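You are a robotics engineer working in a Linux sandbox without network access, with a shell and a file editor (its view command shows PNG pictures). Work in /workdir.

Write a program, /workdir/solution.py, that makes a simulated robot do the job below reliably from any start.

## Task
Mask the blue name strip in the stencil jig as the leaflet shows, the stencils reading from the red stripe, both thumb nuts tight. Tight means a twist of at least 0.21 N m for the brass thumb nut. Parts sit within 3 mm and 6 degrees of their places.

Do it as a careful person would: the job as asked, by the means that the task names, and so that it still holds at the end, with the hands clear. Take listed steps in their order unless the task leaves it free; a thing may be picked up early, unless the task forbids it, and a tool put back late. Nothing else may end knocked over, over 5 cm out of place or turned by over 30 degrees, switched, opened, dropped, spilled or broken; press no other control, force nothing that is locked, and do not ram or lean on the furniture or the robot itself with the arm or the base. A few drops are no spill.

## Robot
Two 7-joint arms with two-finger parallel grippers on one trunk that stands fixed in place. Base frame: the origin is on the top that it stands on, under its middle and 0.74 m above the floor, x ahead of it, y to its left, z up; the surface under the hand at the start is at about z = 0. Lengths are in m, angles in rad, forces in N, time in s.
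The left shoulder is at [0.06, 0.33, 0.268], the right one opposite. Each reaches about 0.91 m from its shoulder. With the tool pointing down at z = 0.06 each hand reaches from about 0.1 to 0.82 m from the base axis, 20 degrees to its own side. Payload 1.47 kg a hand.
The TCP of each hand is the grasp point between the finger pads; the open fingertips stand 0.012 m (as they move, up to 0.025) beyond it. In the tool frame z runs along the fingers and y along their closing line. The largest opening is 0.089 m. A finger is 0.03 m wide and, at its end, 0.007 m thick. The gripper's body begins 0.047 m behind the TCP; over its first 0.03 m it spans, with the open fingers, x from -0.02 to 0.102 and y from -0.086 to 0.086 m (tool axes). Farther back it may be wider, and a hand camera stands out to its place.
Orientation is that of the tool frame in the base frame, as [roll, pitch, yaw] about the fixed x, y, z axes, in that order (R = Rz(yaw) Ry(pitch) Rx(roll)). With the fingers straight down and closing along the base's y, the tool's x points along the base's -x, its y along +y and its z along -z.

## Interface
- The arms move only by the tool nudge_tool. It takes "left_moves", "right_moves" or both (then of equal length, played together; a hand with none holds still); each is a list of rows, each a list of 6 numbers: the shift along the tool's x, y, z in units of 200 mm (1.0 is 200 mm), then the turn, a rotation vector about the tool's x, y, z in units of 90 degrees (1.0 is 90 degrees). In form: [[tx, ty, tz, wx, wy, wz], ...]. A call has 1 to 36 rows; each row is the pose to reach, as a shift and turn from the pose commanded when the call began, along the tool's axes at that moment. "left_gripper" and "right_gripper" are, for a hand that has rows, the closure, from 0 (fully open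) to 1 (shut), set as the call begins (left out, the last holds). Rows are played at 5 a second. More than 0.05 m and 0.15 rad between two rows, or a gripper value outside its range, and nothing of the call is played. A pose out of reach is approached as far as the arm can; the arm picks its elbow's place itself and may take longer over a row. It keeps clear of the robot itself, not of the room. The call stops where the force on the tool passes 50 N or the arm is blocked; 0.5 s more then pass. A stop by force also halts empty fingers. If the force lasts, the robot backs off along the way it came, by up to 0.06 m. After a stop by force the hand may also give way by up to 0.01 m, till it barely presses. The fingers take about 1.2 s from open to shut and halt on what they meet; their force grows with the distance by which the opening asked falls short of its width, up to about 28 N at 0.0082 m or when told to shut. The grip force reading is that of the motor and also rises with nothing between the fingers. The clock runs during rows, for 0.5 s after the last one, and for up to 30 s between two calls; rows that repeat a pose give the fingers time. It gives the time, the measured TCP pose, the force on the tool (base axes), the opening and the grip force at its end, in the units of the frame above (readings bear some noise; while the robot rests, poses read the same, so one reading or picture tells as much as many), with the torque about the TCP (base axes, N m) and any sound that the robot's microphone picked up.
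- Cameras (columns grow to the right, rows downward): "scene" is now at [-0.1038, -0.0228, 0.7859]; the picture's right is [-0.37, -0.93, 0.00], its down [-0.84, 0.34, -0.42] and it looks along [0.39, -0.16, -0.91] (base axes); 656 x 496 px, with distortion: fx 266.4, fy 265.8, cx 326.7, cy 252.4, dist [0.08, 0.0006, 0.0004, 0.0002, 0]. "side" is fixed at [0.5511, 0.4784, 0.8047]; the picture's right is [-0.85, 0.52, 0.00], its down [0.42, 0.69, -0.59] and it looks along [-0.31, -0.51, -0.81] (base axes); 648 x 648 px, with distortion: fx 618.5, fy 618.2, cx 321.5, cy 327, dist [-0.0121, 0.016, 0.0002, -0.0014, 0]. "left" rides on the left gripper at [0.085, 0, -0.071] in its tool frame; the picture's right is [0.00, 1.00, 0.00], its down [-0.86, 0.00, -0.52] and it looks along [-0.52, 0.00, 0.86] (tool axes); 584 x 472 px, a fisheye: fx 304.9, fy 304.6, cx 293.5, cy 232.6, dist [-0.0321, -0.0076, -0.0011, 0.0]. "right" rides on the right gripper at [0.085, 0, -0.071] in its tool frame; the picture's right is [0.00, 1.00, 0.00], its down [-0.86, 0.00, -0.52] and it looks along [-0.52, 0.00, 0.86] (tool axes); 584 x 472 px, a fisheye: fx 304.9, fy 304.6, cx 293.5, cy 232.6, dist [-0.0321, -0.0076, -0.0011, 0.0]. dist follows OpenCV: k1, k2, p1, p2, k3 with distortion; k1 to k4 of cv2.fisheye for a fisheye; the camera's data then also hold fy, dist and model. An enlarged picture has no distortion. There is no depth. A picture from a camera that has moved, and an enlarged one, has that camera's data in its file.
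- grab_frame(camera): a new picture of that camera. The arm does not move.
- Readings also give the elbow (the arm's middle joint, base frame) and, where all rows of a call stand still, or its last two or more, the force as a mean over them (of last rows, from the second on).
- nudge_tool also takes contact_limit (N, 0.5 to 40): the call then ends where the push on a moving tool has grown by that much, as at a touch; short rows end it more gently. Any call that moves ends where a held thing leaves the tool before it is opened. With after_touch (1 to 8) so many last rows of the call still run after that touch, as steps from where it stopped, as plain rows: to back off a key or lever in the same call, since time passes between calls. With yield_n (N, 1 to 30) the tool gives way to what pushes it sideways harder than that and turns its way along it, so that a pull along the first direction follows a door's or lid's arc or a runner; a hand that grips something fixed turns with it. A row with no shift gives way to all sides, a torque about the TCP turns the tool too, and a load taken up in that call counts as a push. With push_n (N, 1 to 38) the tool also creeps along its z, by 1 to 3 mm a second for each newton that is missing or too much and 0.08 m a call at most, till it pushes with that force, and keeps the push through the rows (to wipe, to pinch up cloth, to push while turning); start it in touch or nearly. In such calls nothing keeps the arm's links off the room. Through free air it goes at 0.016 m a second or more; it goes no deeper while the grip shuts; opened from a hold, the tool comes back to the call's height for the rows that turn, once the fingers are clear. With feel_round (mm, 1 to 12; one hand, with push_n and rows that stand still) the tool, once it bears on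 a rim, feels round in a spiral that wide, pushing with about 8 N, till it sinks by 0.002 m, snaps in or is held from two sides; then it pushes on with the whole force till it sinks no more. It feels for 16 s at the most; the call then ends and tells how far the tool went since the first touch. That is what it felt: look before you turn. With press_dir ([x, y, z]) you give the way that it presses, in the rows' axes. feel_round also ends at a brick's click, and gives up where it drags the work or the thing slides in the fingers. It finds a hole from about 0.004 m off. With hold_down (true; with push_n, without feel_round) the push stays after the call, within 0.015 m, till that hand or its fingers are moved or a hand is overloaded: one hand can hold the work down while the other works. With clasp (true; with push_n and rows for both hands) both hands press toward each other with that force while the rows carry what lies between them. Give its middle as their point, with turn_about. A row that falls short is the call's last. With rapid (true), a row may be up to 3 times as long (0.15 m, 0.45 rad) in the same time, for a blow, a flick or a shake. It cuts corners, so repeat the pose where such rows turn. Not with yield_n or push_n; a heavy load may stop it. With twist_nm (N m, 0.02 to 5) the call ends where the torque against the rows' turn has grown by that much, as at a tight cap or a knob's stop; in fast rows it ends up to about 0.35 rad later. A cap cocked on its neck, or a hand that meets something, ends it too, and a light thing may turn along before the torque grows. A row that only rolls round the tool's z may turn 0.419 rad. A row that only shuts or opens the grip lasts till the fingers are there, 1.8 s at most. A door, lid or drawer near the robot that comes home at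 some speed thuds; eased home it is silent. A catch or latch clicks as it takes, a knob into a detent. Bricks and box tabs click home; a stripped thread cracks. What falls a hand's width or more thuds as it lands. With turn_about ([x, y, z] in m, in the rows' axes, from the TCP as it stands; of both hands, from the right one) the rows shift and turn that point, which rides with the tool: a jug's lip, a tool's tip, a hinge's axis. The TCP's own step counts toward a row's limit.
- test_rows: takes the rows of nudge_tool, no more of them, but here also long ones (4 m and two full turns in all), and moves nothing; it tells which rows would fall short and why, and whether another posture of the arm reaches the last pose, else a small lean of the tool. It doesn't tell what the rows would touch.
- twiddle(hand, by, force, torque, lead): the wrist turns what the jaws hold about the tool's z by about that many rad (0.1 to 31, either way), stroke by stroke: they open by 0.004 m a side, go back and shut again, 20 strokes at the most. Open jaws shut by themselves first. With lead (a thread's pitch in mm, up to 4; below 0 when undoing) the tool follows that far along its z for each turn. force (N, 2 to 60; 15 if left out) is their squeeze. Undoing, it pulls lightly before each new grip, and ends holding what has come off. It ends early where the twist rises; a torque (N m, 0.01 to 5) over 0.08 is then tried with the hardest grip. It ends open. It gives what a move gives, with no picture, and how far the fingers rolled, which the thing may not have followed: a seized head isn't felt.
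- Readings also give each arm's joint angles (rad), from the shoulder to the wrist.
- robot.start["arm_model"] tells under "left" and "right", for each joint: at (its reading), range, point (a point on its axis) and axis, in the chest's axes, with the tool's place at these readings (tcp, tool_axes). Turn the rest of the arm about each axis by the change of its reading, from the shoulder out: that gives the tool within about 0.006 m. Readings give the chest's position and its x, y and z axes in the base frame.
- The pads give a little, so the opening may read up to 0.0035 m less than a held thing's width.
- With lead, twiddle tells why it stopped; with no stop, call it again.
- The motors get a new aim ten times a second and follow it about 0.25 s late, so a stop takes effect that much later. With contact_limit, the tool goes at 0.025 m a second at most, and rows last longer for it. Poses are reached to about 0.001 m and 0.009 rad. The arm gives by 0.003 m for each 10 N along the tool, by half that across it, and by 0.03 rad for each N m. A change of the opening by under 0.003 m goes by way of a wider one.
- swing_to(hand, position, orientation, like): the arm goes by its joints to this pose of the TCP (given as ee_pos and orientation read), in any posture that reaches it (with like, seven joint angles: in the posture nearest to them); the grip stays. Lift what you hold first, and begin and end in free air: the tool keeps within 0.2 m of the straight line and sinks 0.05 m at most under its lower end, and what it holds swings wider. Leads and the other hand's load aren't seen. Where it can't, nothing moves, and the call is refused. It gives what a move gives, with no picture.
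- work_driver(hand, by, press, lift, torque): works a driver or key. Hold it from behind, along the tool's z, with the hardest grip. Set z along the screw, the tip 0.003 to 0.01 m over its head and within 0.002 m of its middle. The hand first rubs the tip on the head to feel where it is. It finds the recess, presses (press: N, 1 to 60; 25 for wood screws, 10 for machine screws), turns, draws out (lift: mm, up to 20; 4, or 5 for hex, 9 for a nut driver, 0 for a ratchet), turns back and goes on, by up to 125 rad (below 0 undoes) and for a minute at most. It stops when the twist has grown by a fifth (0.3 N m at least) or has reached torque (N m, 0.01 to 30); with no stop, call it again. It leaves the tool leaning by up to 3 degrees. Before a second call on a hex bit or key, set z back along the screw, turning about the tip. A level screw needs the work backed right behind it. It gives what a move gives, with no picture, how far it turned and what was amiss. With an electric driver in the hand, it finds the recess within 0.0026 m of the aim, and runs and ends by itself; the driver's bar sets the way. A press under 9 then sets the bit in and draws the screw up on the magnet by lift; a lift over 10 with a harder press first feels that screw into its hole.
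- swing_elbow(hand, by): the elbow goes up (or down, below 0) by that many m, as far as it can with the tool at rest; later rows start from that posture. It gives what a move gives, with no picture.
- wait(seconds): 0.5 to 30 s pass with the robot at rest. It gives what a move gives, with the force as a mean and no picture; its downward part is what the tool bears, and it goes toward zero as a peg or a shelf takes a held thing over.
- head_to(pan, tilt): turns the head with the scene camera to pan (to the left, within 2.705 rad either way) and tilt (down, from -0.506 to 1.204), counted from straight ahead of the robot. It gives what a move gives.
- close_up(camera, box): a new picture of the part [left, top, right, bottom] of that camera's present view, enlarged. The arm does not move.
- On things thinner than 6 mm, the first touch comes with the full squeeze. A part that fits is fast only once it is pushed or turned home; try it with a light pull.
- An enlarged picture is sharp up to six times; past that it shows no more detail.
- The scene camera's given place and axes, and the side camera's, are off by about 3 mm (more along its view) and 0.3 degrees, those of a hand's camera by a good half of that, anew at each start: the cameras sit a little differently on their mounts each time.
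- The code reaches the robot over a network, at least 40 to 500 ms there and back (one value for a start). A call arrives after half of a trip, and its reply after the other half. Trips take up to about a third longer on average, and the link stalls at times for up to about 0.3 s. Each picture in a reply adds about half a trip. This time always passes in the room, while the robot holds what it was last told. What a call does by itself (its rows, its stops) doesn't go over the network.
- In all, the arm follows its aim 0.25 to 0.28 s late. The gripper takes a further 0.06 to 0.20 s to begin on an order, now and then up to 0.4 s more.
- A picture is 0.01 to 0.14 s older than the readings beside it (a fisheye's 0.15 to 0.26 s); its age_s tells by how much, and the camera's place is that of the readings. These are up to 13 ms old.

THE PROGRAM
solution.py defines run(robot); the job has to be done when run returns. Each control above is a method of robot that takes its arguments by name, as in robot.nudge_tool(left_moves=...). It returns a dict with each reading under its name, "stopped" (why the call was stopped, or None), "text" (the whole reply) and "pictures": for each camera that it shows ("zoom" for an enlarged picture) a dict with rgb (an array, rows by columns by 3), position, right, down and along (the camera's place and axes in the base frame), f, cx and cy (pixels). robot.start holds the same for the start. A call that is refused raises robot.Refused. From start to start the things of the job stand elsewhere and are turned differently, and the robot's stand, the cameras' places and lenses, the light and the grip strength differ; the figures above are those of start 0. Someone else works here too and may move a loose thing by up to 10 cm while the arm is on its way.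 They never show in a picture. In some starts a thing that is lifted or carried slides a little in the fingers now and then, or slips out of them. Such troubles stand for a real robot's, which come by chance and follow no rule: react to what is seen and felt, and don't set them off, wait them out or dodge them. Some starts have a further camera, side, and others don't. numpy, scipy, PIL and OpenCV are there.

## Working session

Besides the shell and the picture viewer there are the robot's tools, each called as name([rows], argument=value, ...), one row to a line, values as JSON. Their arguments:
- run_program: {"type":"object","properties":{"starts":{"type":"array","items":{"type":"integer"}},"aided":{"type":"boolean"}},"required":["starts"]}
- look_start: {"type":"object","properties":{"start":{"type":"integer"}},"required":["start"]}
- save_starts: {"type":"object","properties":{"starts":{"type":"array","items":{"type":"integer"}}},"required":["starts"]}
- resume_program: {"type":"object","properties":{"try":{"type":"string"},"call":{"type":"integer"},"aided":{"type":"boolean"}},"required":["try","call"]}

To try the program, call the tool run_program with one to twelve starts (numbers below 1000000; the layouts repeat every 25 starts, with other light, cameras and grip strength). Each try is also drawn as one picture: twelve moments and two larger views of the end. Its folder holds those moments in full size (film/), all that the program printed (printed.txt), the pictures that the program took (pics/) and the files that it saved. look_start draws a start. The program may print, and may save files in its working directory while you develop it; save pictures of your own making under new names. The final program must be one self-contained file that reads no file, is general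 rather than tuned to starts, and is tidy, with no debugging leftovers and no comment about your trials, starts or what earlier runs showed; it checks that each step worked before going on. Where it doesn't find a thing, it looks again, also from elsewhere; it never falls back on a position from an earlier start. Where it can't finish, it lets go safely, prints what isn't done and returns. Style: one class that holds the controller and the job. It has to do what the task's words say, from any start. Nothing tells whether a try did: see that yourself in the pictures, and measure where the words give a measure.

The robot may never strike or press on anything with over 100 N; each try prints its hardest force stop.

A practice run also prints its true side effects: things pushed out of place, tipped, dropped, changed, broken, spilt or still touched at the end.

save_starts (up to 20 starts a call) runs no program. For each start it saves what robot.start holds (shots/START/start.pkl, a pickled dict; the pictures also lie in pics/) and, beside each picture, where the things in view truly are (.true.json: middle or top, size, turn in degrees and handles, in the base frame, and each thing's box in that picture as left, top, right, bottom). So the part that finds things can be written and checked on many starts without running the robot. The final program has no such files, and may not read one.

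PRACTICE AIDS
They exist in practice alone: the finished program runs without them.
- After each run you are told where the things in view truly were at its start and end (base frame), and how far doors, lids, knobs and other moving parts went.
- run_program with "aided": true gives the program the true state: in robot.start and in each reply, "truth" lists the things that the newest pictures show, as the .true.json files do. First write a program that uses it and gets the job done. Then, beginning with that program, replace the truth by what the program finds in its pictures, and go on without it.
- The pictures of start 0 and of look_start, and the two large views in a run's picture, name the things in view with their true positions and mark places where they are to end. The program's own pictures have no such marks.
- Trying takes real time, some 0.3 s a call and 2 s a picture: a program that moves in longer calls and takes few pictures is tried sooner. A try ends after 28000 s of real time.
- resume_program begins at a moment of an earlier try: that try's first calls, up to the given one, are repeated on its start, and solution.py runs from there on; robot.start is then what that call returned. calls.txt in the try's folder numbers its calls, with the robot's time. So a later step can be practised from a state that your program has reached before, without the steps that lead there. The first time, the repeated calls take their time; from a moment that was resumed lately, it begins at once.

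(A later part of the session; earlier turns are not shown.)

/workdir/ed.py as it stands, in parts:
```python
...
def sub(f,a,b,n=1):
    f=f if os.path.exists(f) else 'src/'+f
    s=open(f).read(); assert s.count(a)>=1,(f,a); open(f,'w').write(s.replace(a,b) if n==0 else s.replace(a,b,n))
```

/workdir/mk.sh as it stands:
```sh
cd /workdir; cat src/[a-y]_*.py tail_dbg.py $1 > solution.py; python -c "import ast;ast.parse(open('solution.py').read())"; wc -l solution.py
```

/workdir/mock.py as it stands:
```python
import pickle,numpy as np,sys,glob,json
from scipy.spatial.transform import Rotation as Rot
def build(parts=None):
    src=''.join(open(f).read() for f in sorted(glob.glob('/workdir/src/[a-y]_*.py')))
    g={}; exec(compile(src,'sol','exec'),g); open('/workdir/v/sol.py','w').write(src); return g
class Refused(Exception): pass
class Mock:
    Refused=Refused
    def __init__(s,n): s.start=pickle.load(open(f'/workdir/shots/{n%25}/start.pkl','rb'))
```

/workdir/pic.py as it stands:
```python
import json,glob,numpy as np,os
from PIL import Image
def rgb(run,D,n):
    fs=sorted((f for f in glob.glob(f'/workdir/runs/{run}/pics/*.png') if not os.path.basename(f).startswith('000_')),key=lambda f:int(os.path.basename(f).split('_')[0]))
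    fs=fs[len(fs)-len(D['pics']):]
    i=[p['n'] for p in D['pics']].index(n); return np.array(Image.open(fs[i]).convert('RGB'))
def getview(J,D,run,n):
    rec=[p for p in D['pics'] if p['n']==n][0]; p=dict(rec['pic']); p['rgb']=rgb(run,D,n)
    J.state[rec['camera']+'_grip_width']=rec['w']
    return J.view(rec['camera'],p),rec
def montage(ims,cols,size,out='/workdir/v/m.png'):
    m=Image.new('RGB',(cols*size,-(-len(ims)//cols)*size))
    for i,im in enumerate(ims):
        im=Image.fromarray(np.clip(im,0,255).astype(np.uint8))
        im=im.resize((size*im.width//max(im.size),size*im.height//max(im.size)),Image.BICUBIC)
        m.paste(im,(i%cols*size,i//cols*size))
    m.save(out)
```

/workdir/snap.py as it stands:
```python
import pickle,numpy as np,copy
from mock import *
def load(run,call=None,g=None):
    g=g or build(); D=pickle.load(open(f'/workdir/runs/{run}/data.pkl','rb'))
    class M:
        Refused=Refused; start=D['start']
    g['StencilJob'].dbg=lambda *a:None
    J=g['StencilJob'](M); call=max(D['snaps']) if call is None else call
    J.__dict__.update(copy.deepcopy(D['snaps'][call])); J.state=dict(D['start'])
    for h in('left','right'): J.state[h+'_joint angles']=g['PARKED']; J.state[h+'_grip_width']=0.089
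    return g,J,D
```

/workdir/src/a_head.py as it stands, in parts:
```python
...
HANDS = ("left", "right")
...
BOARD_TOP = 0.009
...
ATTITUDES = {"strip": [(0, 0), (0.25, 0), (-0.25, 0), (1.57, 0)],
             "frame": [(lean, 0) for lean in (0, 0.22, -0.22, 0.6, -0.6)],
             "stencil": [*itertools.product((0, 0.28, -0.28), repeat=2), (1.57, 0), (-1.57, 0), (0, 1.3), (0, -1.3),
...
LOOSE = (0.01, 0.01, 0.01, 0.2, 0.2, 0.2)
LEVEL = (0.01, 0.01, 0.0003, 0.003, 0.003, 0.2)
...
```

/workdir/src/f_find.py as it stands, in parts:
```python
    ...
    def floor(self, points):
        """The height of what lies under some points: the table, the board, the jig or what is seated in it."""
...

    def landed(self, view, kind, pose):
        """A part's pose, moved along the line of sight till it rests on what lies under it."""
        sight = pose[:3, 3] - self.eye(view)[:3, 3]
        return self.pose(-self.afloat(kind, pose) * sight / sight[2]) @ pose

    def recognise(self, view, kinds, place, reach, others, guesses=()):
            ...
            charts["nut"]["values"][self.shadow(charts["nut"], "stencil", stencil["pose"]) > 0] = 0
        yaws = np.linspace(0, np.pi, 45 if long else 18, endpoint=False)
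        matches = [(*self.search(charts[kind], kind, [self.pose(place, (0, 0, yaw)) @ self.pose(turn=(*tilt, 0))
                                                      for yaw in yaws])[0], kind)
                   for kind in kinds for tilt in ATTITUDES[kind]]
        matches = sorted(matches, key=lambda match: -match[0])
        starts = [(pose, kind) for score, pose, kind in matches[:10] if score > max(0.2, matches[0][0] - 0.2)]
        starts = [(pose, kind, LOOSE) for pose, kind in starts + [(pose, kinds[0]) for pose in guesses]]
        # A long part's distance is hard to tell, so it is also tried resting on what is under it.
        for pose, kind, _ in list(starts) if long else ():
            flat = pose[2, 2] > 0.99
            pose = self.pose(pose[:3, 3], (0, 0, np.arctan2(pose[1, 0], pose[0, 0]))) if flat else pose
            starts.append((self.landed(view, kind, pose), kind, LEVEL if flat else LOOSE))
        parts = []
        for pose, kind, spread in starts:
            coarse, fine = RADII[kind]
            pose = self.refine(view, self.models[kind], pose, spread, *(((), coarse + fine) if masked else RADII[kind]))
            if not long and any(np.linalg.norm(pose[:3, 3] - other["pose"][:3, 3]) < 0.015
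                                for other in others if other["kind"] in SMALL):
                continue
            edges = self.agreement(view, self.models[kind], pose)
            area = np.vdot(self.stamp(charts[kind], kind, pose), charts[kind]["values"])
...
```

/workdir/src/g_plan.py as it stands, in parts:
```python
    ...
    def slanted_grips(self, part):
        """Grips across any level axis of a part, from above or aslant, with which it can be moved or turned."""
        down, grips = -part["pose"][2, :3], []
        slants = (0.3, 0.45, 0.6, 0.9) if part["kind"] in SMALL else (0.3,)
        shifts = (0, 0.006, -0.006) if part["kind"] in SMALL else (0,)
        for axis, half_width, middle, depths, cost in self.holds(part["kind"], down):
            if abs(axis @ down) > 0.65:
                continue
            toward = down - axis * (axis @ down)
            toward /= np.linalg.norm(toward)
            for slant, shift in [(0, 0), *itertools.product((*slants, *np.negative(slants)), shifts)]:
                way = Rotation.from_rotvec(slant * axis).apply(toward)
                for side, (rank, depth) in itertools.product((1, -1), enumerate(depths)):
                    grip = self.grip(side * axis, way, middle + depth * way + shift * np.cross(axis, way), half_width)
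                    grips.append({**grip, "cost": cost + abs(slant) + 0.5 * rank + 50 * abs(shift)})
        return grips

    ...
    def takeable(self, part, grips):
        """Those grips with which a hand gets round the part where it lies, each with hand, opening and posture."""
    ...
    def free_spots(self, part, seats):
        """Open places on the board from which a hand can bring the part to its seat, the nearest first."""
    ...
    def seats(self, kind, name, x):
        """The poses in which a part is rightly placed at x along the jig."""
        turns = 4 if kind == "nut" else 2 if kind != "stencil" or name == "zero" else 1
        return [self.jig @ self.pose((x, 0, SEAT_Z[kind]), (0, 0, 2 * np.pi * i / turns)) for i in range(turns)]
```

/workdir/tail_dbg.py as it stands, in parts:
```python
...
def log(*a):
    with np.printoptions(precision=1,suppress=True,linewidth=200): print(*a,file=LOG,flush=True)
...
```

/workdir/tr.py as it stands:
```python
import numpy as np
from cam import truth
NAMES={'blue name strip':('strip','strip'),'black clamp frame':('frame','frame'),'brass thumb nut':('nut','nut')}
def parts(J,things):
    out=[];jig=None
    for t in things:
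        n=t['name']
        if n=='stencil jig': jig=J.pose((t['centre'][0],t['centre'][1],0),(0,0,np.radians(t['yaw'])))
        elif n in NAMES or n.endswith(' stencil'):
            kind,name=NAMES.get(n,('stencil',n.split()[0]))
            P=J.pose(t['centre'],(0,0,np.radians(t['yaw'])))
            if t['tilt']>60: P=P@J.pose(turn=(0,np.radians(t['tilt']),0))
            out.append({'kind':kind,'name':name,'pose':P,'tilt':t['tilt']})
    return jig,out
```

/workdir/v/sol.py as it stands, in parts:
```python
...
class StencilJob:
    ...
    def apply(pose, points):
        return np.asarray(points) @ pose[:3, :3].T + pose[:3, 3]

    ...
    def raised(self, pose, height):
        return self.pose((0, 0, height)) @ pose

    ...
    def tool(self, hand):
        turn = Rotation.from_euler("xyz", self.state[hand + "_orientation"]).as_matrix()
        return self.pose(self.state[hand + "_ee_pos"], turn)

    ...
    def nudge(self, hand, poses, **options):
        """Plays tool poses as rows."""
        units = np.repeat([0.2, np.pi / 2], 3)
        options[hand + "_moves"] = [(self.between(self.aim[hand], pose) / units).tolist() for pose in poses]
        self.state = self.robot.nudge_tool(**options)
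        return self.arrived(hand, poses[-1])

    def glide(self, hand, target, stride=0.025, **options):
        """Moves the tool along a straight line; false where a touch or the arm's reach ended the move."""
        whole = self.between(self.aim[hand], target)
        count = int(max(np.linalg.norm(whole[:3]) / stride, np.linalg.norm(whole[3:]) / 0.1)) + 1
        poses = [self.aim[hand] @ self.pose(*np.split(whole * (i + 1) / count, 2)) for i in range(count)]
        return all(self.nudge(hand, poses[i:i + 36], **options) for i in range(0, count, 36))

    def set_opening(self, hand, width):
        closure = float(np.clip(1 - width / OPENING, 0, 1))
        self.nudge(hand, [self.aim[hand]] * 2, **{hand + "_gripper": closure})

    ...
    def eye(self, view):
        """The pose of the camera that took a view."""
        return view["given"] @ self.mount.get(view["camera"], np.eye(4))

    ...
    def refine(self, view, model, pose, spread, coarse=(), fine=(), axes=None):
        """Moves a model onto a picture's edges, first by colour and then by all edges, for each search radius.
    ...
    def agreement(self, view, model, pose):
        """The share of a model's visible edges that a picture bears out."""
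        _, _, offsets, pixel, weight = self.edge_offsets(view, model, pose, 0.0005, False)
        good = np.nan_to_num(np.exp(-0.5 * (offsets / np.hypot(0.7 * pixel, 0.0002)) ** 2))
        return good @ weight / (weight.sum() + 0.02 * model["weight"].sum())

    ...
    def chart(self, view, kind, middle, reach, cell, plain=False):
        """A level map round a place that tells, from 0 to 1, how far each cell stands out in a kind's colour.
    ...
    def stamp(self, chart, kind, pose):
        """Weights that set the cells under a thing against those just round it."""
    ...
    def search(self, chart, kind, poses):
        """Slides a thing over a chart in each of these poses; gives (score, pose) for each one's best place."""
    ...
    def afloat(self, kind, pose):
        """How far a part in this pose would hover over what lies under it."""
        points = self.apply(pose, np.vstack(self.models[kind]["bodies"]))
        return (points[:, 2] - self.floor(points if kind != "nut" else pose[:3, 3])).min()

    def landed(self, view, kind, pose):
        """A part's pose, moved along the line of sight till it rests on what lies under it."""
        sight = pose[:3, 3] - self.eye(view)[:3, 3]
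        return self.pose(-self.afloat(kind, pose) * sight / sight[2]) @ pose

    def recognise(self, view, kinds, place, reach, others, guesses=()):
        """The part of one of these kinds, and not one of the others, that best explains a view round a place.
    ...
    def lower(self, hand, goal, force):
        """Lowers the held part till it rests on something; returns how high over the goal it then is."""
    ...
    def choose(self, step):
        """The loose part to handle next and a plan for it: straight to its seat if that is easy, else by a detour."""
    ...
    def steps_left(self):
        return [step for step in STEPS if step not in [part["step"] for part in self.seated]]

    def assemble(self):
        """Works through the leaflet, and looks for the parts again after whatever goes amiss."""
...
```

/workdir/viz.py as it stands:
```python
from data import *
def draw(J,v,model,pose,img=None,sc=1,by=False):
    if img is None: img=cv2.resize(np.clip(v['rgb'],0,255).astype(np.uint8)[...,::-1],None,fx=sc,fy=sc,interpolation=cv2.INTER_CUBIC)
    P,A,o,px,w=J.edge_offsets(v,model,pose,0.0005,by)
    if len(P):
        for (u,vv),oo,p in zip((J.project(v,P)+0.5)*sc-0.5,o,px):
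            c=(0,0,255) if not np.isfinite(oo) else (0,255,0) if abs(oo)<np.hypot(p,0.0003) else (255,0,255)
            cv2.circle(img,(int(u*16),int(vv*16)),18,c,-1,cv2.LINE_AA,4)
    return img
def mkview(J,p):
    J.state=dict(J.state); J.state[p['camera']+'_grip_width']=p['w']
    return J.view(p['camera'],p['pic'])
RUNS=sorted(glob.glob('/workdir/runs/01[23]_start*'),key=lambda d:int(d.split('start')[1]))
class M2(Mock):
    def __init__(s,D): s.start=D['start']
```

```bash
cd /workdir && cat > t44.py <<'E'
from snap import *
from pic import *
run='042_start318'; g,J,D=load(run,283)
np.set_printoptions(precision=3,suppress=True,linewidth=160)
view,rec=getview(J,D,run,291); middle=np.array([*J.eye(view)[:2,3],0.018])
true=J.recognise(view,('frame',),middle,0.5,J.seated+J.loose)['pose']; print(true)
ims=[]
for n in (285,291,296,307):
    view,rec=getview(J,D,run,n); middle=np.array([*J.eye(view)[:2,3],0.018])
    ch=J.chart(view,'frame',middle,0.5,0.003,True); yaws=np.linspace(0,np.pi,45,endpoint=False)
    p=J.refine(view,J.models['frame'],true,g['LOOSE'],*g['RADII']['frame'])
    print(n,'true: edges',J.agreement(view,J.models['frame'],p),'area',np.vdot(J.stamp(ch,'frame',p),ch['values']),p[:3,3],np.degrees(np.arccos(p[2,2])),J.afloat('frame',p))
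    for tilt in g['ATTITUDES']['frame']:
        s,pose=J.search(ch,'frame',[J.pose(middle,(0,0,y))@J.pose(turn=(*tilt,0)) for y in yaws])[0]
        l=J.landed(view,'frame',pose); r=J.refine(view,J.models['frame'],l,g['LOOSE'],*g['RADII']['frame'])
        print('  ',tilt,round(s,2),pose[:3,3],pose[:3,2],l[:3,3],r[:3,3],r[:3,2],round(J.agreement(view,J.models['frame'],r),2))
    ims.append(np.dstack([ch['values']*255]*3))
montage(ims,4,330)
E
python t44.py
```

```text
[[ 0.144 -0.741  0.655  0.407]
 [ 0.988  0.138 -0.061 -0.065]
 [-0.045  0.657  0.753  0.046]
 [ 0.     0.     0.     1.   ]]
285 true: edges 0.6667732395097214 area 0.5811379 [ 0.406 -0.065  0.048] 42.8366692166007 -0.002323015734719691
   (0, 0) 0.36 [ 0.404 -0.066  0.018] [0. 0. 1.] [ 0.407 -0.058  0.048] [ 0.408 -0.056  0.038] [-0.262  0.12   0.957] 0.35
   (0.22, 0) 0.44 [ 0.404 -0.066  0.018] [ 0.215 -0.038  0.976] [ 0.406 -0.061  0.039] [ 0.406 -0.061  0.025] [0.249 0.076 0.965] 0.4
   (-0.22, 0) 0.42 [ 0.404 -0.066  0.018] [-0.215  0.038  0.976] [ 0.408 -0.056  0.057] [ 0.408 -0.051  0.056] [-0.47   0.158  0.868] 0.36
   (0.6, 0) 0.46 [ 0.404 -0.069  0.018] [ 0.556 -0.098  0.825] [ 0.406 -0.065  0.036] [ 0.407 -0.065  0.03 ] [ 0.515 -0.083  0.853] 0.42
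   (-0.6, 0) 0.43 [ 0.401 -0.078  0.018] [-0.556  0.098  0.825] [ 0.407 -0.063  0.07 ] [ 0.406 -0.066  0.063] [-0.499  0.117  0.859] 0.36
291 true: edges 0.6130770516764581 area 0.59535646 [ 0.407 -0.065  0.047] 41.52615890146776 -6.579421408925944e-05
   (0, 0) 0.24 [ 0.404 -0.065  0.018] [0. 0. 1.] [ 0.403 -0.074  0.048] [ 0.4   -0.065  0.055] [-0.018  0.116  0.993] 0.34
   (0.22, 0) 0.27 [ 0.407 -0.062  0.018] [ 0.217 -0.023  0.976] [ 0.406 -0.068  0.039] [ 0.405 -0.066  0.054] [ 0.548 -0.011  0.836] 0.53
   (-0.22, 0) 0.28 [ 0.404 -0.065  0.018] [-0.217  0.023  0.976] [ 0.402 -0.077  0.057] [ 0.398 -0.077  0.068] [-0.142  0.074  0.987] 0.31
   (0.6, 0) 0.48 [ 0.41  -0.062  0.018] [ 0.556 -0.098  0.825] [ 0.409 -0.067  0.036] [ 0.407 -0.065  0.046] [ 0.655 -0.061  0.753] 0.61
   (-0.6, 0) 0.48 [ 0.407 -0.065  0.018] [-0.562  0.059  0.825] [ 0.404 -0.081  0.07 ] [ 0.405 -0.081  0.088] [-0.62   0.201  0.758] 0.33
296 true: edges 0.5750241232762496 area 0.59605676 [ 0.406 -0.065  0.049] 41.40965979721998 0.0011082864673026289
   (0, 0) 0.55 [ 0.402 -0.066  0.018] [0. 0. 1.] [ 0.408 -0.059  0.048] [ 0.405 -0.065  0.042] [-0.195 -0.025  0.98 ] 0.4
   (0.22, 0) 0.59 [ 0.402 -0.066  0.018] [ 0.215 -0.038  0.976] [ 0.406 -0.061  0.039] [ 0.407 -0.065  0.041] [0.323 0.004 0.946] 0.45
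   (-0.22, 0) 0.57 [ 0.402 -0.066  0.018] [-0.215  0.038  0.976] [ 0.41  -0.057  0.057] [ 0.406 -0.059  0.046] [-0.232  0.102  0.967] 0.42
   (0.6, 0) 0.42 [ 0.402 -0.066  0.018] [ 0.556 -0.098  0.825] [ 0.406 -0.062  0.036] [ 0.403 -0.064  0.034] [ 0.45  -0.095  0.888] 0.39
   (-0.6, 0) 0.41 [ 0.399 -0.075  0.018] [-0.556  0.098  0.825] [ 0.41  -0.062  0.07 ] [ 0.412 -0.066  0.056] [-0.439  0.06   0.896] 0.37
307 true: edges 0.6589388819352224 area 0.23908135 [ 0.405 -0.066  0.053] 41.86809887828504 0.00625607606545925
   (0, 0) 0.19 [ 0.373 -0.137  0.018] [0. 0. 1.] [ 0.375 -0.136  0.014] [ 0.366 -0.137  0.039] [ 0.094 -0.03   0.995] 0.23
   (0.22, 0) 0.18 [ 0.373 -0.137  0.018] [ 0.    -0.218  0.976] [ 0.371 -0.137  0.023] [ 0.366 -0.137  0.031] [ 0.042 -0.018  0.999] 0.23
   (-0.22, 0) 0.17 [ 0.373 -0.137  0.018] [0.    0.218 0.976] [ 0.371 -0.137  0.023] [ 0.369 -0.14   0.022] [-0.024  0.151  0.988] 0.21
   (0.6, 0) 0.18 [ 0.424 -0.158  0.018] [ 0.562 -0.059  0.825] [ 0.414 -0.158  0.036] [ 0.413 -0.157  0.034] [ 0.64  -0.079  0.764] 0.27
   (-0.6, 0) 0.21 [ 0.424 -0.155  0.018] [-0.562  0.059  0.825] [ 0.406 -0.156  0.049] [ 0.407 -0.149  0.044] [-0.803 -0.046  0.594] 0.21
```

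View /workdir/v/m.png

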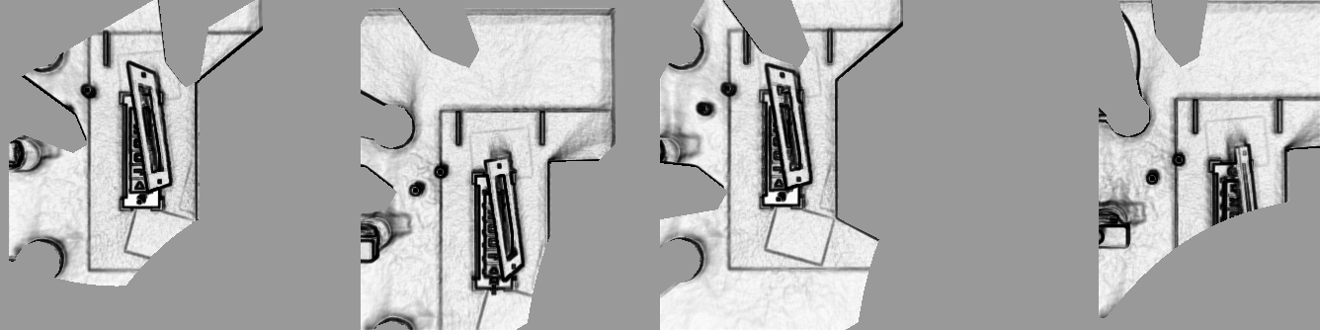

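```bash
cd /workdir && cat > e1.py <<'E'
from ed import sub
sub('a_head.py','for lean in (0, 0.22, -0.22, 0.6, -0.6)]','for lean in (0, 0.22, -0.22, 0.5, -0.5, 0.75, -0.75)]')
sub('f_find.py','''        # A long part's distance is hard to tell, so it is also tried resting on what is under it.
        for pose, kind, _ in list(starts) if long else ():
            flat = pose[2, 2] > 0.99
            pose = self.pose(pose[:3, 3], (0, 0, np.arctan2(pose[1, 0], pose[0, 0]))) if flat else pose
            starts.append((self.landed(view, kind, pose), kind, LEVEL if flat else LOOSE))
''','''        # A long part's distance is hard to tell, so it is also tried flat on what is under it, and up on the jig.
        for pose, kind, _ in list(starts) if long else ():
            if pose[2, 2] > 0.99:
                flat = self.pose(pose[:3, 3], (0, 0, np.arctan2(pose[1, 0], pose[0, 0])))
                starts.append((self.landed(view, kind, flat), kind, LEVEL))
            if self.floor(self.apply(pose, self.models[kind]["points"])).max() > BOARD_TOP + 0.001:
                starts += [(self.sunk(view, pose, pose[2, 3] - z), kind, LOOSE) for z in (0.035, 0.047, 0.059)]
''')
sub('f_find.py','''    def landed(self, view, kind, pose):
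        """A part's pose, moved along the line of sight till it rests on what lies under it."""
        sight = pose[:3, 3] - self.eye(view)[:3, 3]
        return self.pose(-self.afloat(kind, pose) * sight / sight[2]) @ pose
''','''    def sunk(self, view, pose, depth):
        """A pose, moved along the line of sight till it is so much lower."""
        sight = pose[:3, 3] - self.eye(view)[:3, 3]
        return self.pose(-depth * sight / sight[2]) @ pose

    def landed(self, view, kind, pose):
        """A part's pose, moved along the line of sight till it rests on what lies under it."""
        return self.sunk(view, pose, self.afloat(kind, pose))
''')
sub('g_plan.py','if abs(axis @ down) > 0.65:','if abs(axis @ down) > (0.75 if part["kind"] == "frame" else 0.65):')
E
PYTHONPATH=/workdir python e1.py; time python t42.py | head -9; cat > t45.py <<'E'
from snap import *
from pic import *
import time
run='042_start318'; g,J,D=load(run,283)
np.set_printoptions(precision=3,suppress=True,linewidth=160)
view,rec=getview(J,D,run,291); middle=np.array([*J.eye(view)[:2,3],0.018])
part=J.recognise(view,('frame',),middle,0.5,J.seated+J.loose); J.loose.append(part)
t=time.time(); p,plan=J.choose(J.steps_left()[0]); print(time.time()-t, plan and (plan['hand'],plan['direct'],plan['cost'],plan['width'],(part['pose']@plan['tool'])[:3,2],plan['goal'][:3,3],plan['goal'][2,2]))
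print(len(J.takeable(part,J.slanted_grips(part))), len(J.free_spots(part,J.seats(*J.steps_left()[0]))))
E
python t45.py; head -30 t10.py; head -20 t14.py
```

```text
285 [0.446 0.033 0.392] [([0.405, -0.065, 0.049], 41)] None
287 [0.342 0.324 0.49 ] [([0.405, -0.065, 0.049], 41)] None
291 [ 0.377 -0.212  0.49 ] [([0.405, -0.065, 0.049], 41)] (array([ 0.407, -0.065,  0.045]), np.float64(0.6085327222168802), np.float32(0.60323995))
293 [0.202 0.074 0.49 ] [([0.405, -0.065, 0.049], 41)] None
296 [0.507 0.039 0.49 ] [([0.405, -0.065, 0.049], 41)] None
302 [0.178 0.192 0.492] [([0.405, -0.065, 0.049], 41)] None
307 [ 0.142 -0.176  0.49 ] [([0.405, -0.065, 0.049], 41)] None
312 [0.572 0.41  0.492] [([0.405, -0.065, 0.049], 41)] None
317 [ 0.571 -0.431  0.49 ] [([0.405, -0.065, 0.049], 41)] None
1.0887322425842285 ('right', False, np.float64(1.9227385840828977), 0.0208, array([-0.644,  0.117, -0.756]), array([0.373, 0.29 , 0.016]), np.float64(1.0))
36 26
from viz import *
from tr import parts
from mont import mont
import time,sys
from multiprocessing import Pool
np.set_printoptions(precision=1,suppress=True,linewidth=170)
g=build(); tags=sys.argv[1].split(','); kinds=sys.argv[2].split(',')
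def one(d):
    D=loadrun(d); J=g['StencilJob'](M2(D)); J.jig,J.mount=pickle.load(open(d+'/cal.pkl','rb')); out=[]
    for i,p in enumerate(D['pics']):
        if p['tag'][0] not in tags: continue
        t=p['tag'][1]; T=parts(J,[t])[1][0]
        if T['kind'] not in kinds: continue
        v=mkview(J,p); t0=time.time(); small=T['kind'] in('stencil','nut')
        r=J.recognise(v,('stencil','nut') if small else (T['kind'],),T['pose'][:3,3]+(0.004,-0.003,0),0.06 if small else 0.23,[])
        o={'id':(d.split('start')[1],i,p['tag'][0]),'T':T,'r':r,'time':time.time()-t0}
        o['img']=draw(J,v,J.models[r['name'] or r['kind']],r['pose']) if r else bgr(p)
        out.append(o)
    return out
R=sum(Pool(2).map(one,RUNS),[]); pickle.dump([{k:o[k] for k in o if k!='img'} for o in R],open('v/rec_'+sys.argv[1]+'.pkl','wb'))
bad=[];S={}
for o in R:
    T,r=o['T'],o['r']
    if r is None: print(o['id'],T['name'],T['tilt'],'NONE'); bad.append(o); continue
    e=(r['pose'][:3,3]-T['pose'][:3,3])*1000; tilt=np.degrees(np.arccos(np.clip(r['pose'][2,2],-1,1)))
    per={'zero':180,'strip':180,'frame':180,'nut':1e-9}.get(T['name'],360)
    dy=(np.degrees(np.arctan2(r['pose'][1,0],r['pose'][0,0])-np.arctan2(T['pose'][1,0],T['pose'][0,0]))+per/2)%per-per/2
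    ok=r['name']==T['name'] and np.abs(e).max()<float(sys.argv[3]) and abs(tilt-T['tilt'])<float(sys.argv[3])*1.5 and abs(dy)<4
    S.setdefault(T['name'],[]).append([*e,tilt-T['tilt'],100*r['edges'],100*r['area'],100*r.get('dbg',(0,0))[0],-100*r.get('dbg',(0,0))[1]])
    if not ok: print(o['id'],T['name'],T['tilt'],'->',r['name'],e,round(tilt),round(dy),f"{r['edges']:.2f} {r['area']:.2f}"); bad.append(o)
from viz import *
from tr import parts
import time
np.set_printoptions(precision=1,suppress=True,linewidth=170)
g=build()
for d in RUNS:
    D=loadrun(d); J=g['StencilJob'](M2(D)); J.jig,J.mount=pickle.load(open(d+'/cal.pkl','rb')); T=parts(J,D['truth'])[1]; known=[]; t=time.time(); z=[0]
    for p in D['pics']:
        if p['tag'][0]!='survey': continue
        v=mkview(J,p); J.photo=lambda h:v
        far=[q for q in D['pics'] if q['tag'][0]=='far' and np.allclose(q['pic']['position'],p['pic']['position'],atol=0.002)]
        def zoom(h,pts):
            z[0]+=1
            if np.ptp(pts,axis=0).max()<0.15:
                for q in far:
                    if np.linalg.norm(np.array(q['tag'][1]['centre'])-pts.mean(0))<0.03: return mkview(J,q)
            return v
        J.zoom=zoom; db=J.scan(p['camera'],known,1.4)
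    out=[]
    for k in known:
real	0m14.015s
user	0m14.878s
sys	0m0.707s
```

```bash
cd /workdir && cat > t44.py <<'E'
from snap import *
from pic import *
run='042_start318'; g,J,D=load(run,283)
np.set_printoptions(precision=3,suppress=True,linewidth=160)
M=J.models['frame']
for n in (285,296):
    view,rec=getview(J,D,run,n); middle=np.array([*J.eye(view)[:2,3],0.018])
    ch=J.chart(view,'frame',middle,0.5,0.003,True); yaws=np.linspace(0,np.pi,45,endpoint=False)
    print(n)
    for tilt in g['ATTITUDES']['frame']:
        s,pose=J.search(ch,'frame',[J.pose(middle,(0,0,y))@J.pose(turn=(*tilt,0)) for y in yaws])[0]
        out=[]
        for z in (0.035,0.047,0.059):
            r=J.sunk(view,pose,pose[2,3]-z); o=[]
            for k in range(3):
                r=J.refine(view,M,r,g['LOOSE'],*g['RADII']['frame']); o.append(round(float(J.agreement(view,M,r)),2))
            out.append((o,round(r[2,3],3).item(),round(np.degrees(np.arccos(r[2,2])))))
        print('  ',tilt,round(s,2),out)
E
python t44.py
```

```text
285
   (0, 0) 0.36 [([0.38, 0.39, 0.39], 0.026, 11), ([0.35, 0.35, 0.35], 0.038, 17), ([0.34, 0.34, 0.34], 0.049, 21)]
   (0.22, 0) 0.44 [([0.39, 0.35, 0.35], 0.015, 11), ([0.34, 0.34, 0.34], 0.032, 21), ([0.37, 0.37, 0.36], 0.061, 33)]
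   (-0.22, 0) 0.42 [([0.35, 0.35, 0.36], 0.033, 20), ([0.32, 0.33, 0.35], 0.034, 24), ([0.31, 0.33, 0.33], 0.048, 21)]
   (0.5, 0) 0.5 [([0.36, 0.35, 0.35], 0.019, 14), ([0.31, 0.32, 0.32], 0.043, 26), ([0.37, 0.37, 0.38], 0.06, 32)]
   (-0.5, 0) 0.5 [([0.37, 0.38, 0.39], 0.047, 27), ([0.39, 0.38, 0.38], 0.047, 27), ([0.38, 0.38, 0.38], 0.053, 28)]
   (0.75, 0) 0.31 [([0.53, 0.53, 0.53], 0.029, 39), ([0.44, 0.62, 0.67], 0.048, 43), ([0.46, 0.4, 0.4], 0.069, 38)]
   (-0.75, 0) 0.28 [([0.31, 0.41, 0.42], 0.04, 30), ([0.33, 0.42, 0.42], 0.04, 30), ([0.34, 0.36, 0.44], 0.046, 29)]
296
   (0, 0) 0.55 [([0.4, 0.4, 0.4], 0.042, 12), ([0.4, 0.4, 0.4], 0.042, 12), ([0.37, 0.37, 0.36], 0.047, 12)]
   (0.22, 0) 0.59 [([0.39, 0.49, 0.5], 0.045, 20), ([0.5, 0.5, 0.49], 0.045, 20), ([0.46, 0.46, 0.46], 0.054, 25)]
   (-0.22, 0) 0.57 [([0.4, 0.4, 0.4], 0.042, 12), ([0.4, 0.4, 0.4], 0.042, 12), ([0.43, 0.42, 0.42], 0.046, 15)]
   (0.5, 0) 0.55 [([0.39, 0.39, 0.44], 0.022, 18), ([0.5, 0.5, 0.49], 0.045, 20), ([0.46, 0.47, 0.46], 0.054, 25)]
   (-0.5, 0) 0.51 [([0.44, 0.44, 0.44], 0.045, 14), ([0.43, 0.43, 0.43], 0.046, 14), ([0.42, 0.43, 0.43], 0.046, 14)]
   (0.75, 0) 0.23 [([0.39, 0.38, 0.39], 0.032, 26), ([0.39, 0.39, 0.39], 0.034, 27), ([0.44, 0.44, 0.44], 0.059, 39)]
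   (-0.75, 0) 0.24 [([0.28, 0.28, 0.29], 0.051, 45), ([0.25, 0.29, 0.28], 0.022, 44), ([0.31, 0.31, 0.32], 0.072, 42)]
```

```bash
cd /workdir && (time python t14.py) 2>&1 | cut -c1-150 | tail -32; cat > x7.py <<'E'

RESUME=('042_start318',283)
def main(J):
    J.held={h:None for h in HANDS}; J.run()
E
sh mk.sh x7.py
```

```text
_start0 10 zooms [15] doubt 0 [] miss [] 12.1
_start1 10 zooms [10] doubt 0 [] miss [] 8.5
_start2 10 zooms [11] doubt 0 [] miss [] 7.2
_start3 10 zooms [10] doubt 0 [] miss [] 7.4
_start4 10 zooms [10] doubt 0 ['frame->frame 8 0.67 0.47 [341.  20.  14.]'] miss [] 6.9
_start5 10 zooms [10] doubt 0 [] miss [] 7.3
_start6 10 zooms [11] doubt 0 [] miss [] 8.0
_start7 10 zooms [11] doubt 0 [] miss [] 7.1
_start8 10 zooms [10] doubt 0 [] miss [] 6.6
_start9 10 zooms [11] doubt 0 ['one->None 2 0.91 0.98 [-388.  121.   18.]'] miss [] 7.7
start10 10 zooms [16] doubt 0 ['one->one 14 0.88 0.77 [  47. -189.   22.]'] miss [] 11.6
start11 10 zooms [11] doubt 0 [] miss [] 11.0
start13 10 zooms [11] doubt 0 [] miss [] 8.2
start23 10 zooms [10] doubt 0 [] miss [] 9.5

real	2m3.516s
user	2m29.118s
sys	0m3.604s
1681 solution.py
```

resume_program(try="042_start318", call=283, aided=true)

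```text
start 318: the program ran to its end; ended at 683 s after 100 calls; force stops 0; side effects: none; picture: runs/043_start318/film.png
truly, at the start (base frame, m): blue name strip middle [0.177, 0.057, 0.016], turned -58.0 degrees; arrow stencil middle [0.477, -0.074, 0.019], turned -175.0 degrees; one stencil middle [0.216, 0.322, 0.019], turned 175.0 degrees; zero stencil middle [0.482, 0.064, 0.019], turned 152.0 degrees; zero stencil middle [0.345, 0.213, 0.019], turned -52.0 degrees; letter stencil middle [0.468, 0.375, 0.015], turned -62.0 degrees; star stencil middle [0.3, 0.32, 0.019], turned -34.0 degrees; black clamp frame middle [0.459, -0.381, 0.017], turned -164.0 degrees; brass thumb nut middle [0.132, -0.136, 0.009], turned 53.0 degrees; brass thumb nut middle [0.212, -0.192, 0.018], turned -176.0 degrees; stencil jig middle [0.372, -0.01, 0.036], turned -90.0 degrees; stencil work board middle [0.472, -0.01, 0.009], turned -90.0 degrees; stencil leaflet middle [0.636, -0.01, 0.142], turned -90.0 degrees
truly, at the end (base frame, m): blue name strip middle [0.372, -0.01, 0.031], turned -90.0 degrees; arrow stencil middle [0.372, 0.091, 0.033], turned -90.0 degrees; one stencil middle [0.371, 0.051, 0.033], turned -90.0 degrees; zero stencil middle [0.371, -0.029, 0.033], turned 90.0 degrees; zero stencil middle [0.372, 0.011, 0.033], turned -90.0 degrees; letter stencil middle [0.371, -0.07, 0.033], turned -90.0 degrees; star stencil middle [0.372, -0.109, 0.033], turned -90.0 degrees; black clamp frame middle [0.405, -0.065, 0.049], turned -98.0 degrees; brass thumb nut middle [0.132, -0.136, 0.009], turned 53.0 degrees; brass thumb nut middle [0.212, -0.192, 0.018], turned -176.0 degrees
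Not done: the frame is not in its place.
Not done: the nut is not in its place.
Not done: the nut is not in its place.
seated 7 t 683 calls 383
```

```bash
cd /workdir && grep -v POSTURE runs/043_start318/log.txt | cut -c1-150 | head -50; grep -n "src" mock.py | head
```

```text
#304 t530 calibrate False [372.9  -9.8] -1.1 [array([ 0.8,  0.5, -2.4, -2.7,  0.2,  0.3]), array([ 0.1,  0.5,  0.1, -1. , -0.4, -0.5])]
#327 t573 calibrate False [372.8  -9.9] -0.3 [array([ 1.2,  1.5, -2.4, -0.7, -0.1, -0.9]), array([-0.3,  1.1, -0.1,  0.6,  0.9,  1.1])]
#350 t617 calibrate False [372.9 -10. ] -1.3 [array([ 1.2,  1.5, -2.1, -0.6, -0.3, -0.1]), array([ 0.3,  1. ,  0.1,  0.4, -0.4, -0.2])]
#378 t670 calibrate False [372.8  -9.8] -1.2 [array([ 0.7,  1.4, -2.3, -1.5,  0.7, -0.2]), array([ 0.4,  1.1,  0. ,  1. , -0.7,  0. ])]
4:    src=''.join(open(f).read() for f in sorted(glob.glob('/workdir/src/[a-y]_*.py')))
5:    g={}; exec(compile(src,'sol','exec'),g); open('/workdir/v/sol.py','w').write(src); return g
```

```bash
cd /workdir && cat > x7.py <<'E'

RESUME=('042_start318',283)
def main(J):
    J.held={h:None for h in HANDS}; J.assemble()
E
sh mk.sh x7.py
```

```text
1681 solution.py
```

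resume_program(try="042_start318", call=283, aided=true)

```text
start 318: the program ran to its end; ended at 995 s after 125 calls; force stops 0; side effects: none; picture: runs/044_start318/film.png
truly, at the start (base frame, m): blue name strip middle [0.177, 0.057, 0.016], turned -58.0 degrees; arrow stencil middle [0.477, -0.074, 0.019], turned -175.0 degrees; one stencil middle [0.216, 0.322, 0.019], turned 175.0 degrees; zero stencil middle [0.482, 0.064, 0.019], turned 152.0 degrees; zero stencil middle [0.345, 0.213, 0.019], turned -52.0 degrees; letter stencil middle [0.468, 0.375, 0.015], turned -62.0 degrees; star stencil middle [0.3, 0.32, 0.019], turned -34.0 degrees; black clamp frame middle [0.459, -0.381, 0.017], turned -164.0 degrees; brass thumb nut middle [0.132, -0.136, 0.009], turned 53.0 degrees; brass thumb nut middle [0.212, -0.192, 0.018], turned -176.0 degrees; stencil jig middle [0.372, -0.01, 0.036], turned -90.0 degrees; stencil work board middle [0.472, -0.01, 0.009], turned -90.0 degrees; stencil leaflet middle [0.636, -0.01, 0.142], turned -90.0 degrees
truly, at the end (base frame, m): blue name strip middle [0.372, -0.009, 0.031], turned -90.0 degrees; arrow stencil middle [0.373, 0.091, 0.033], turned -90.0 degrees; one stencil middle [0.372, 0.051, 0.033], turned -90.0 degrees; zero stencil middle [0.372, -0.029, 0.033], turned 90.0 degrees; zero stencil middle [0.373, 0.011, 0.033], turned -90.0 degrees; letter stencil middle [0.372, -0.07, 0.033], turned -90.0 degrees; star stencil middle [0.372, -0.109, 0.033], turned -90.0 degrees; black clamp frame middle [0.373, -0.01, 0.048], turned -90.0 degrees; brass thumb nut middle [0.373, 0.137, 0.062], turned 119.0 degrees; brass thumb nut middle [0.373, -0.155, 0.062], turned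 -123.0 degrees; stencil jig middle [0.373, -0.009, 0.036], turned -90.0 degrees; stencil work board middle [0.472, -0.01, 0.009], turned -90.0 degrees; stencil leaflet middle [0.636, -0.01, 0.142], turned -90.0 degrees
seated 10 t 995 calls 408
```

```bash
cd /workdir && grep -v POSTURE runs/044_start318/log.txt | cut -c1-150 | head -45
```

```text
#288 t496 scan right known 9 doubtful [[0.69, 0.24, 0.02], [0.69, 0.33, 0.02]]
#291 t503 scan right known 10 doubtful []
#291 t503 survey nut:0.77/0.94 nut:0.77/0.93 frame:0.74/0.60
#291 t503 plan frame right DETOUR 1.72 [406.8 -66.9  48.6]
#293 t511 seen frame 0.75 0.66 err [ 0.5  0.1 -2.3] black tilt 36/41
#293 t511 plan frame right direct 0.8 [405.5 -64.9  46.7]
#297 t517 shows frame 0.58 [-0.8  0.  -0.2 -2. ]
#300 t524 lifted [0.3, -0.2, -1.0] 19.9
#304 t529 held 0.76 n18 [-0.3  0.2 -2.2] [10.3  5.4  5.1] err [ 0.7  0.3 -0.4] black tilt 1/2 w 0.0803
#307 t536 lowered -0.1 [-0.5  2.7  0.8] [16.  0.  1.] -0.1
#311 t541 shows frame 0.70 [-0.5 -0.4 -0.1  3.3]
#311 t541 attempt frame ok
#311 t541 plan nut left direct 0.66 [ 212.2 -191.5   17.9]
#319 t561 seen nut 0.72 0.94 err [ 0.2  0.9 -0.4] brass tilt 1/0
#319 t561 plan nut left direct 0.11 [ 132.8 -135.5    8.8]
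#321 t564 seen nut 0.73 0.95 err [ 0.8  0.8 -0.5] brass tilt 0/0
#321 t564 plan nut left direct 0.07 [ 132.8 -135.2    8.5]
#325 t571 shows nut 0.70 [ 0.1  0.6 -0.8 -7.7]
#328 t578 lifted [0.4, -0.1, -0.4] 21.3
#332 t582 held 0.72 n18 [-1.2 -0.3 -0.1] [ -2.  -30.2   1.9] err [-0.9  0.3 -0.4] brass tilt 2/1 w 0.0291
#336 t591 lowered 0.2 [-0.1  0.1  0.5] [ 5.  3. -1.] 2.2
#336 t591 regrip [-1.1  0.3 -0.5]
#337 t655 twiddle 4.8 [-0.1 -0.9  0.4] [ 2.  2. -2.] 
#338 t718 twiddle 2.1 [ 0.3 -0.4  0. ] [ 2. -1. -3.] 
  #339 STOP twiddle the twist at the wrist rose to the torque asked for
#339 t743 twiddle 1.5 [ 0.9  0.1 -0.4] [-1. -1.  0.] 
#359 t766 wrench [0, 0.23, 0.21, 0.08, 0.07, 0.05, 0.28, 0.06, 0.13, 0.02, 0.04, 0.18, 0.18, 0.05, 0.03, 0.23, 0.2, 0.14]
#363 t770 shows nut 0.70 [  0.2  -1.    0.4 -31.3]
#363 t770 attempt nut ok
#363 t770 plan nut left direct 0.37 [ 212.2 -191.1   17.6]
#365 t773 seen nut 0.89 0.94 err [ 1.2  0.  -0.3] brass tilt 1/0
#365 t773 plan nut left direct 0.22 [ 213.2 -192.    17.7]
#369 t780 shows nut 0.62 [0.2 0.4 0.5 1.7]
#372 t787 lifted [0.8, 0.2, 0.2] 20.6
#376 t791 held 0.77 n18 [ 0.2 -0.   0. ] [17.3 10.5 12.4] err [0.6 0.4 0.1] brass tilt 1/1 w 0.0285
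#380 t799 lowered 2.6 [-0.7  0.9  3.1] [1. 5. 1.] 2.6
#381 t809 felt -0.1 [-0.0005, 0.0024, -0.0028] [ 0.5 -0.8  0.8]
#381 t809 regrip [ 0.1  1.5 -1. ]
#382 t872 twiddle 5.3 [0.3 0.2 0.2] [ 1. -4.  3.] 
#383 t933 twiddle 2.7 [-0.6 -0.2  0.6] [-2.  3. -1.] 
  #384 STOP twiddle the twist at the wrist rose to the torque asked for
#384 t968 twiddle 1.6 [0.8 0.6 0.4] [-2.  0. -3.] 
#404 t991 wrench [0, 0.2, 0.18, 0.08, -0.03, 0.28, 0.2, 0.16, 0.09, 0.03, 0.3, 0.16, 0.14, 0.08, -0.02, 0.26, 0.24, 0.11]
#408 t995 shows nut 0.73 [  0.8  -0.3   0.2 -78.3]
#408 t995 attempt nut ok
```

```bash
cd /workdir && cat > t46.py <<'E'
import glob,re,numpy as np
R=[];noise=[]
for f in sorted(glob.glob('runs/0[34][0-9]_start*/log.txt')):
    gf=None
    for l in open(f):
        if ' lifted ' in l: gf=float(l.split()[-1])
        if ' twiddle ' in l and 'STOP' not in l:
            m=re.findall(r'\[(.*?)\]',l)
            if len(m)>1: noise.append(float(m[1].split()[2]))
        if ' wrench ' in l and gf:
            v=sorted(eval(l[l.index('['):]))[::-1]; R.append((gf,v[0],v[1] if len(v)>6 else np.nan,v[2] if len(v)>6 else np.nan,f[5:-8]))
print('noise sd',np.std(noise),np.mean(noise),len(R))
for lo,hi in((0,21),(21,23),(23,25),(25,27),(27,40)):
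    a=np.array([r[:4] for r in R if lo<=r[0]<hi]); 
    if len(a): print(lo,hi,len(a),'min grip',a[:,0].min(),'peak',a[:,1].min(),a[:,1].mean().round(3),'2nd',np.nanmin(a[:,2]),np.nanmean(a[:,2]).round(3),'3rd',np.nanmin(a[:,3]))
for r in sorted(R,key=lambda r:r[1])[:10]: print(r)
E
python t46.py; grep -E "wrench|twiddle" runs/042_start317/log.txt | cut -c1-160
```

```text
noise sd 1.918394296802546 -0.06547619047619048 109
0 21 1 min grip 20.6 peak 0.3 0.3 2nd 0.28 0.28 3rd 0.26
21 23 14 min grip 21.3 peak 0.25 0.321 2nd 0.23 0.286 3rd 0.19
23 25 7 min grip 23.5 peak 0.29 0.331 2nd 0.27 0.304 3rd 0.25
25 27 7 min grip 25.2 peak 0.33 0.359 2nd 0.31 0.33 3rd 0.29
27 40 80 min grip 27.2 peak 0.3 0.395 2nd 0.29 0.353 3rd 0.2
(22.5, 0.25, 0.24, 0.24, '042_start317')
(22.5, 0.26, 0.23, 0.19, '042_start317')
(21.5, 0.28, 0.23, 0.19, '042_start320')
(21.3, 0.28, 0.23, 0.23, '044_start318')
(23.5, 0.29, 0.28, 0.28, '031_start700014')
(23.8, 0.3, 0.29, 0.26, '037_start100')
(27.8, 0.3, 0.29, 0.28, '042_start314')
(21.5, 0.3, 0.26, 0.26, '042_start317')
(20.6, 0.3, 0.28, 0.26, '044_start318')
(21.6, 0.31, 0.25, 0.24, '042_start316')
#438 t860 twiddle 4.0 [-0.2 -0.9 -1.1] [-2.  1.  0.] 
#439 t923 twiddle 2.8 [-0.4 -0.3 -0.1] [ 0. -1.  2.] 
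  #440 STOP twiddle the twist at the wrist rose to the torque asked for
#440 t958 twiddle 2.1 [-0.2 -0.4 -0.9] [-1. -1. -1.] 
#460 t983 wrench [0, 0.24, 0.16, 0.06, 0.05, 0.21, 0.22, 0.2, 0.07, 0.01, 0.24, 0.24, 0.09, 0.06, -0.01, 0.25, 0.22, 0.16]
  #461 STOP twiddle the twist at the wrist rose to the torque asked for
#461 t996 twiddle 2.3 [-0.1 -0.4 -0.2] [0. 0. 0.] 
#481 t1023 wrench [0, 0.13, 0.13, 0.09, 0.01, 0.19, 0.18, 0.11, 0.06, 0.11, 0.26, 0.12, 0.07, 0.03, 0.15, 0.23, 0.17, 0.09]
#522 t1165 twiddle 3.7 [ 0.4  0.3 -0.4] [ 2. -3. -1.] 
#523 t1227 twiddle -0.2 [-0.7  0.9 -0.4] [ 0.  2. -1.] 
  #524 STOP twiddle the twist at the wrist rose to the torque asked for
#524 t1252 twiddle -0.5 [-0.1  0.2  0.3] [ 1.  3. -1.] 
#544 t1278 wrench [0, 0.25, 0.17, 0.13, -0.01, 0.26, 0.17, 0.19, 0.08, 0.0, 0.25, 0.26, 0.16, 0.09, -0.04, 0.3, 0.22, 0.12]
```

```bash
cd /workdir && cat > x7.py <<'E'

RESUME=('042_start317',440)
def main(J):
    hand=[h for h in HANDS if J.held[h]][0]; R=J.robot; base=J.aim[hand]
    def yaw(tag):
        J.set_opening(hand,0.045); x=R.grab_frame(camera=hand)
        t=min([t for t in x['truth'] if 'nut' in t['name']],key=lambda t:np.linalg.norm(np.array(t['centre'])-J.tool(hand)[:3,3]))
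        log(tag,t['yaw'],t['centre'],[k for k in t if k not in('name','centre','size','yaw','tilt')])
    def ready(dz=0):
        J.glide(hand,J.raised(base,dz)@J.pose(turn=(0,0,-1.0))); J.set_opening(hand,0)
    def turn(step,n,**o):
        p=[J.aim[hand]@J.pose(turn=(0,0,step*(i+1))) for i in range(n)]; J.nudge(hand,p,**o)
        return J.state[hand+'_ft_torque'][2],J.state['stopped'] and J.state['stopped'][:60]
    yaw('start')
    ready(); log([turn(0.11,1)[0] for i in range(17)]); yaw('std')
    ready(); log([turn(0.11,1)[0] for i in range(17)]); yaw('std again')
    ready(); log(str([turn(0.04,1)[0] for i in range(30)])); yaw('fine')
    ready(-0.003); log([turn(0.11,1)[0] for i in range(17)]); yaw('deeper')
    for tw in (0.26,0.3,0.34):
        ready(); log(turn(0.05,36,twist_nm=tw)); yaw(f'slow {tw}')
    for tw in (0.3,0.36,0.45):
        ready(); log(turn(0.14,13,twist_nm=tw)); yaw(f'mid {tw}')
    for tw in (0.3,0.36,0.45):
        ready(); log(turn(0.4,5,twist_nm=tw)); yaw(f'fast {tw}')
E
sh mk.sh x7.py
```

```text
1701 solution.py
```

resume_program(try="042_start317", call=440, aided=true)

```text
start 317: the program ran to its end; ended at 1193 s after 146 calls; force stops 0; side effects: none; picture: runs/045_start317/film.png
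truly, at the start (base frame, m): blue name strip middle [0.23, -0.234, 0.019], turned 108.0 degrees; arrow stencil middle [0.351, 0.055, 0.015], turned -138.0 degrees; one stencil middle [0.203, 0.048, 0.015], turned -89.0 degrees; zero stencil middle [0.524, -0.054, 0.019], turned 45.0 degrees; zero stencil middle [0.045, -0.148, 0.01], turned 79.0 degrees; letter stencil middle [0.495, -0.28, 0.019], turned -21.0 degrees; star stencil middle [0.461, 0.038, 0.019], turned -104.0 degrees; black clamp frame middle [0.277, -0.617, 0.022], turned -3.0 degrees; brass thumb nut middle [0.209, -0.409, 0.018], turned 75.0 degrees; brass thumb nut middle [0.268, -0.426, 0.018], turned -64.0 degrees; stencil leaflet middle [0.636, -0.31, 0.142], turned -90.0 degrees; stencil work board middle [0.472, -0.31, 0.009], turned -90.0 degrees; stencil jig middle [0.372, -0.31, 0.036], turned -90.0 degrees
truly, at the end (base frame, m): blue name strip middle [0.372, -0.31, 0.031], turned 90.0 degrees; arrow stencil middle [0.372, -0.21, 0.033], turned -90.0 degrees; one stencil middle [0.372, -0.25, 0.033], turned -91.0 degrees; zero stencil middle [0.372, -0.29, 0.033], turned 90.0 degrees; zero stencil middle [0.371, -0.33, 0.033], turned 90.0 degrees; letter stencil middle [0.372, -0.37, 0.033], turned -90.0 degrees; star stencil middle [0.371, -0.409, 0.033], turned -90.0 degrees; black clamp frame middle [0.372, -0.31, 0.048], turned -90.0 degrees; brass thumb nut middle [0.209, -0.409, 0.018], turned 75.0 degrees; brass thumb nut middle [0.373, -0.164, 0.062], turned -8.0 degrees; stencil jig middle [0.372, -0.31, 0.036], turned -90.0 degrees; stencil work board middle [0.472, -0.31, 0.009], turned -90.0 degrees; stencil leaflet middle [0.636, -0.31, 0.142], turned -90.0 degrees
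seated 8 t 1192 calls 586
```

```bash
cd /workdir && grep -v STOP runs/045_start317/log.txt | cut -c1-260
```

```text
start 2.0 [0.372, -0.164, 0.062] ['foot_top_z']
[0.27, 0.16, 0.08, 0.05, 0.09, 0.18, 0.12, 0.09, -0.04, 0.18, 0.2, 0.06, 0.05, -0.04, 0.23, 0.08, 0.11]
std -2.0 [0.372, -0.164, 0.062] ['foot_top_z']
[0.28, 0.22, 0.15, 0.06, 0.03, 0.28, 0.16, 0.08, 0.05, 0.08, 0.22, -0.01, 0.05, -0.02, 0.21, 0.26, 0.15]
std again -4.0 [0.372, -0.164, 0.062] ['foot_top_z']
[0.06, 0.18, 0.31, 0.21, 0.25, 0.22, 0.21, 0.17, 0.11, 0.12, 0.09, 0.01, 0.02, -0.02, 0.12, 0.23, 0.21, 0.24, 0.14, 0.19, 0.16, 0.12, 0.11, 0.08, 0.07, 0.02, 0.0, 0.1, 0.23, 0.28]
fine -5.0 [0.372, -0.164, 0.062] ['foot_top_z']
[0.2, 0.22, 0.17, 0.07, -0.09, 0.29, 0.16, 0.12, 0.08, -0.03, 0.31, 0.19, 0.17, 0.07, 0.06, 0.3, 0.19]
deeper -6.0 [0.372, -0.164, 0.062] ['foot_top_z']
(-0.03, 'stopped in row 5 (right hand): the torque grew by the amount')
slow 0.26 -6.0 [0.372, -0.164, 0.062] ['foot_top_z']
(-0.01, 'stopped in row 5 (right hand): the torque grew by the amount')
slow 0.3 -6.0 [0.372, -0.164, 0.062] ['foot_top_z']
(0.25, None)
slow 0.34 -7.0 [0.372, -0.164, 0.062] ['foot_top_z']
(0.22, None)
mid 0.3 -7.0 [0.372, -0.164, 0.062] ['foot_top_z']
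(0.25, None)
mid 0.36 -7.0 [0.372, -0.164, 0.062] ['foot_top_z']
(0.21, None)
mid 0.45 -8.0 [0.372, -0.164, 0.062] ['foot_top_z']
(0.08, None)
fast 0.3 -8.0 [0.372, -0.163, 0.062] ['foot_top_z']
(0.08, None)
fast 0.36 -8.0 [0.371, -0.163, 0.062] ['foot_top_z']
(0.11, None)
fast 0.45 -8.0 [0.373, -0.164, 0.062] ['foot_top_z']
```

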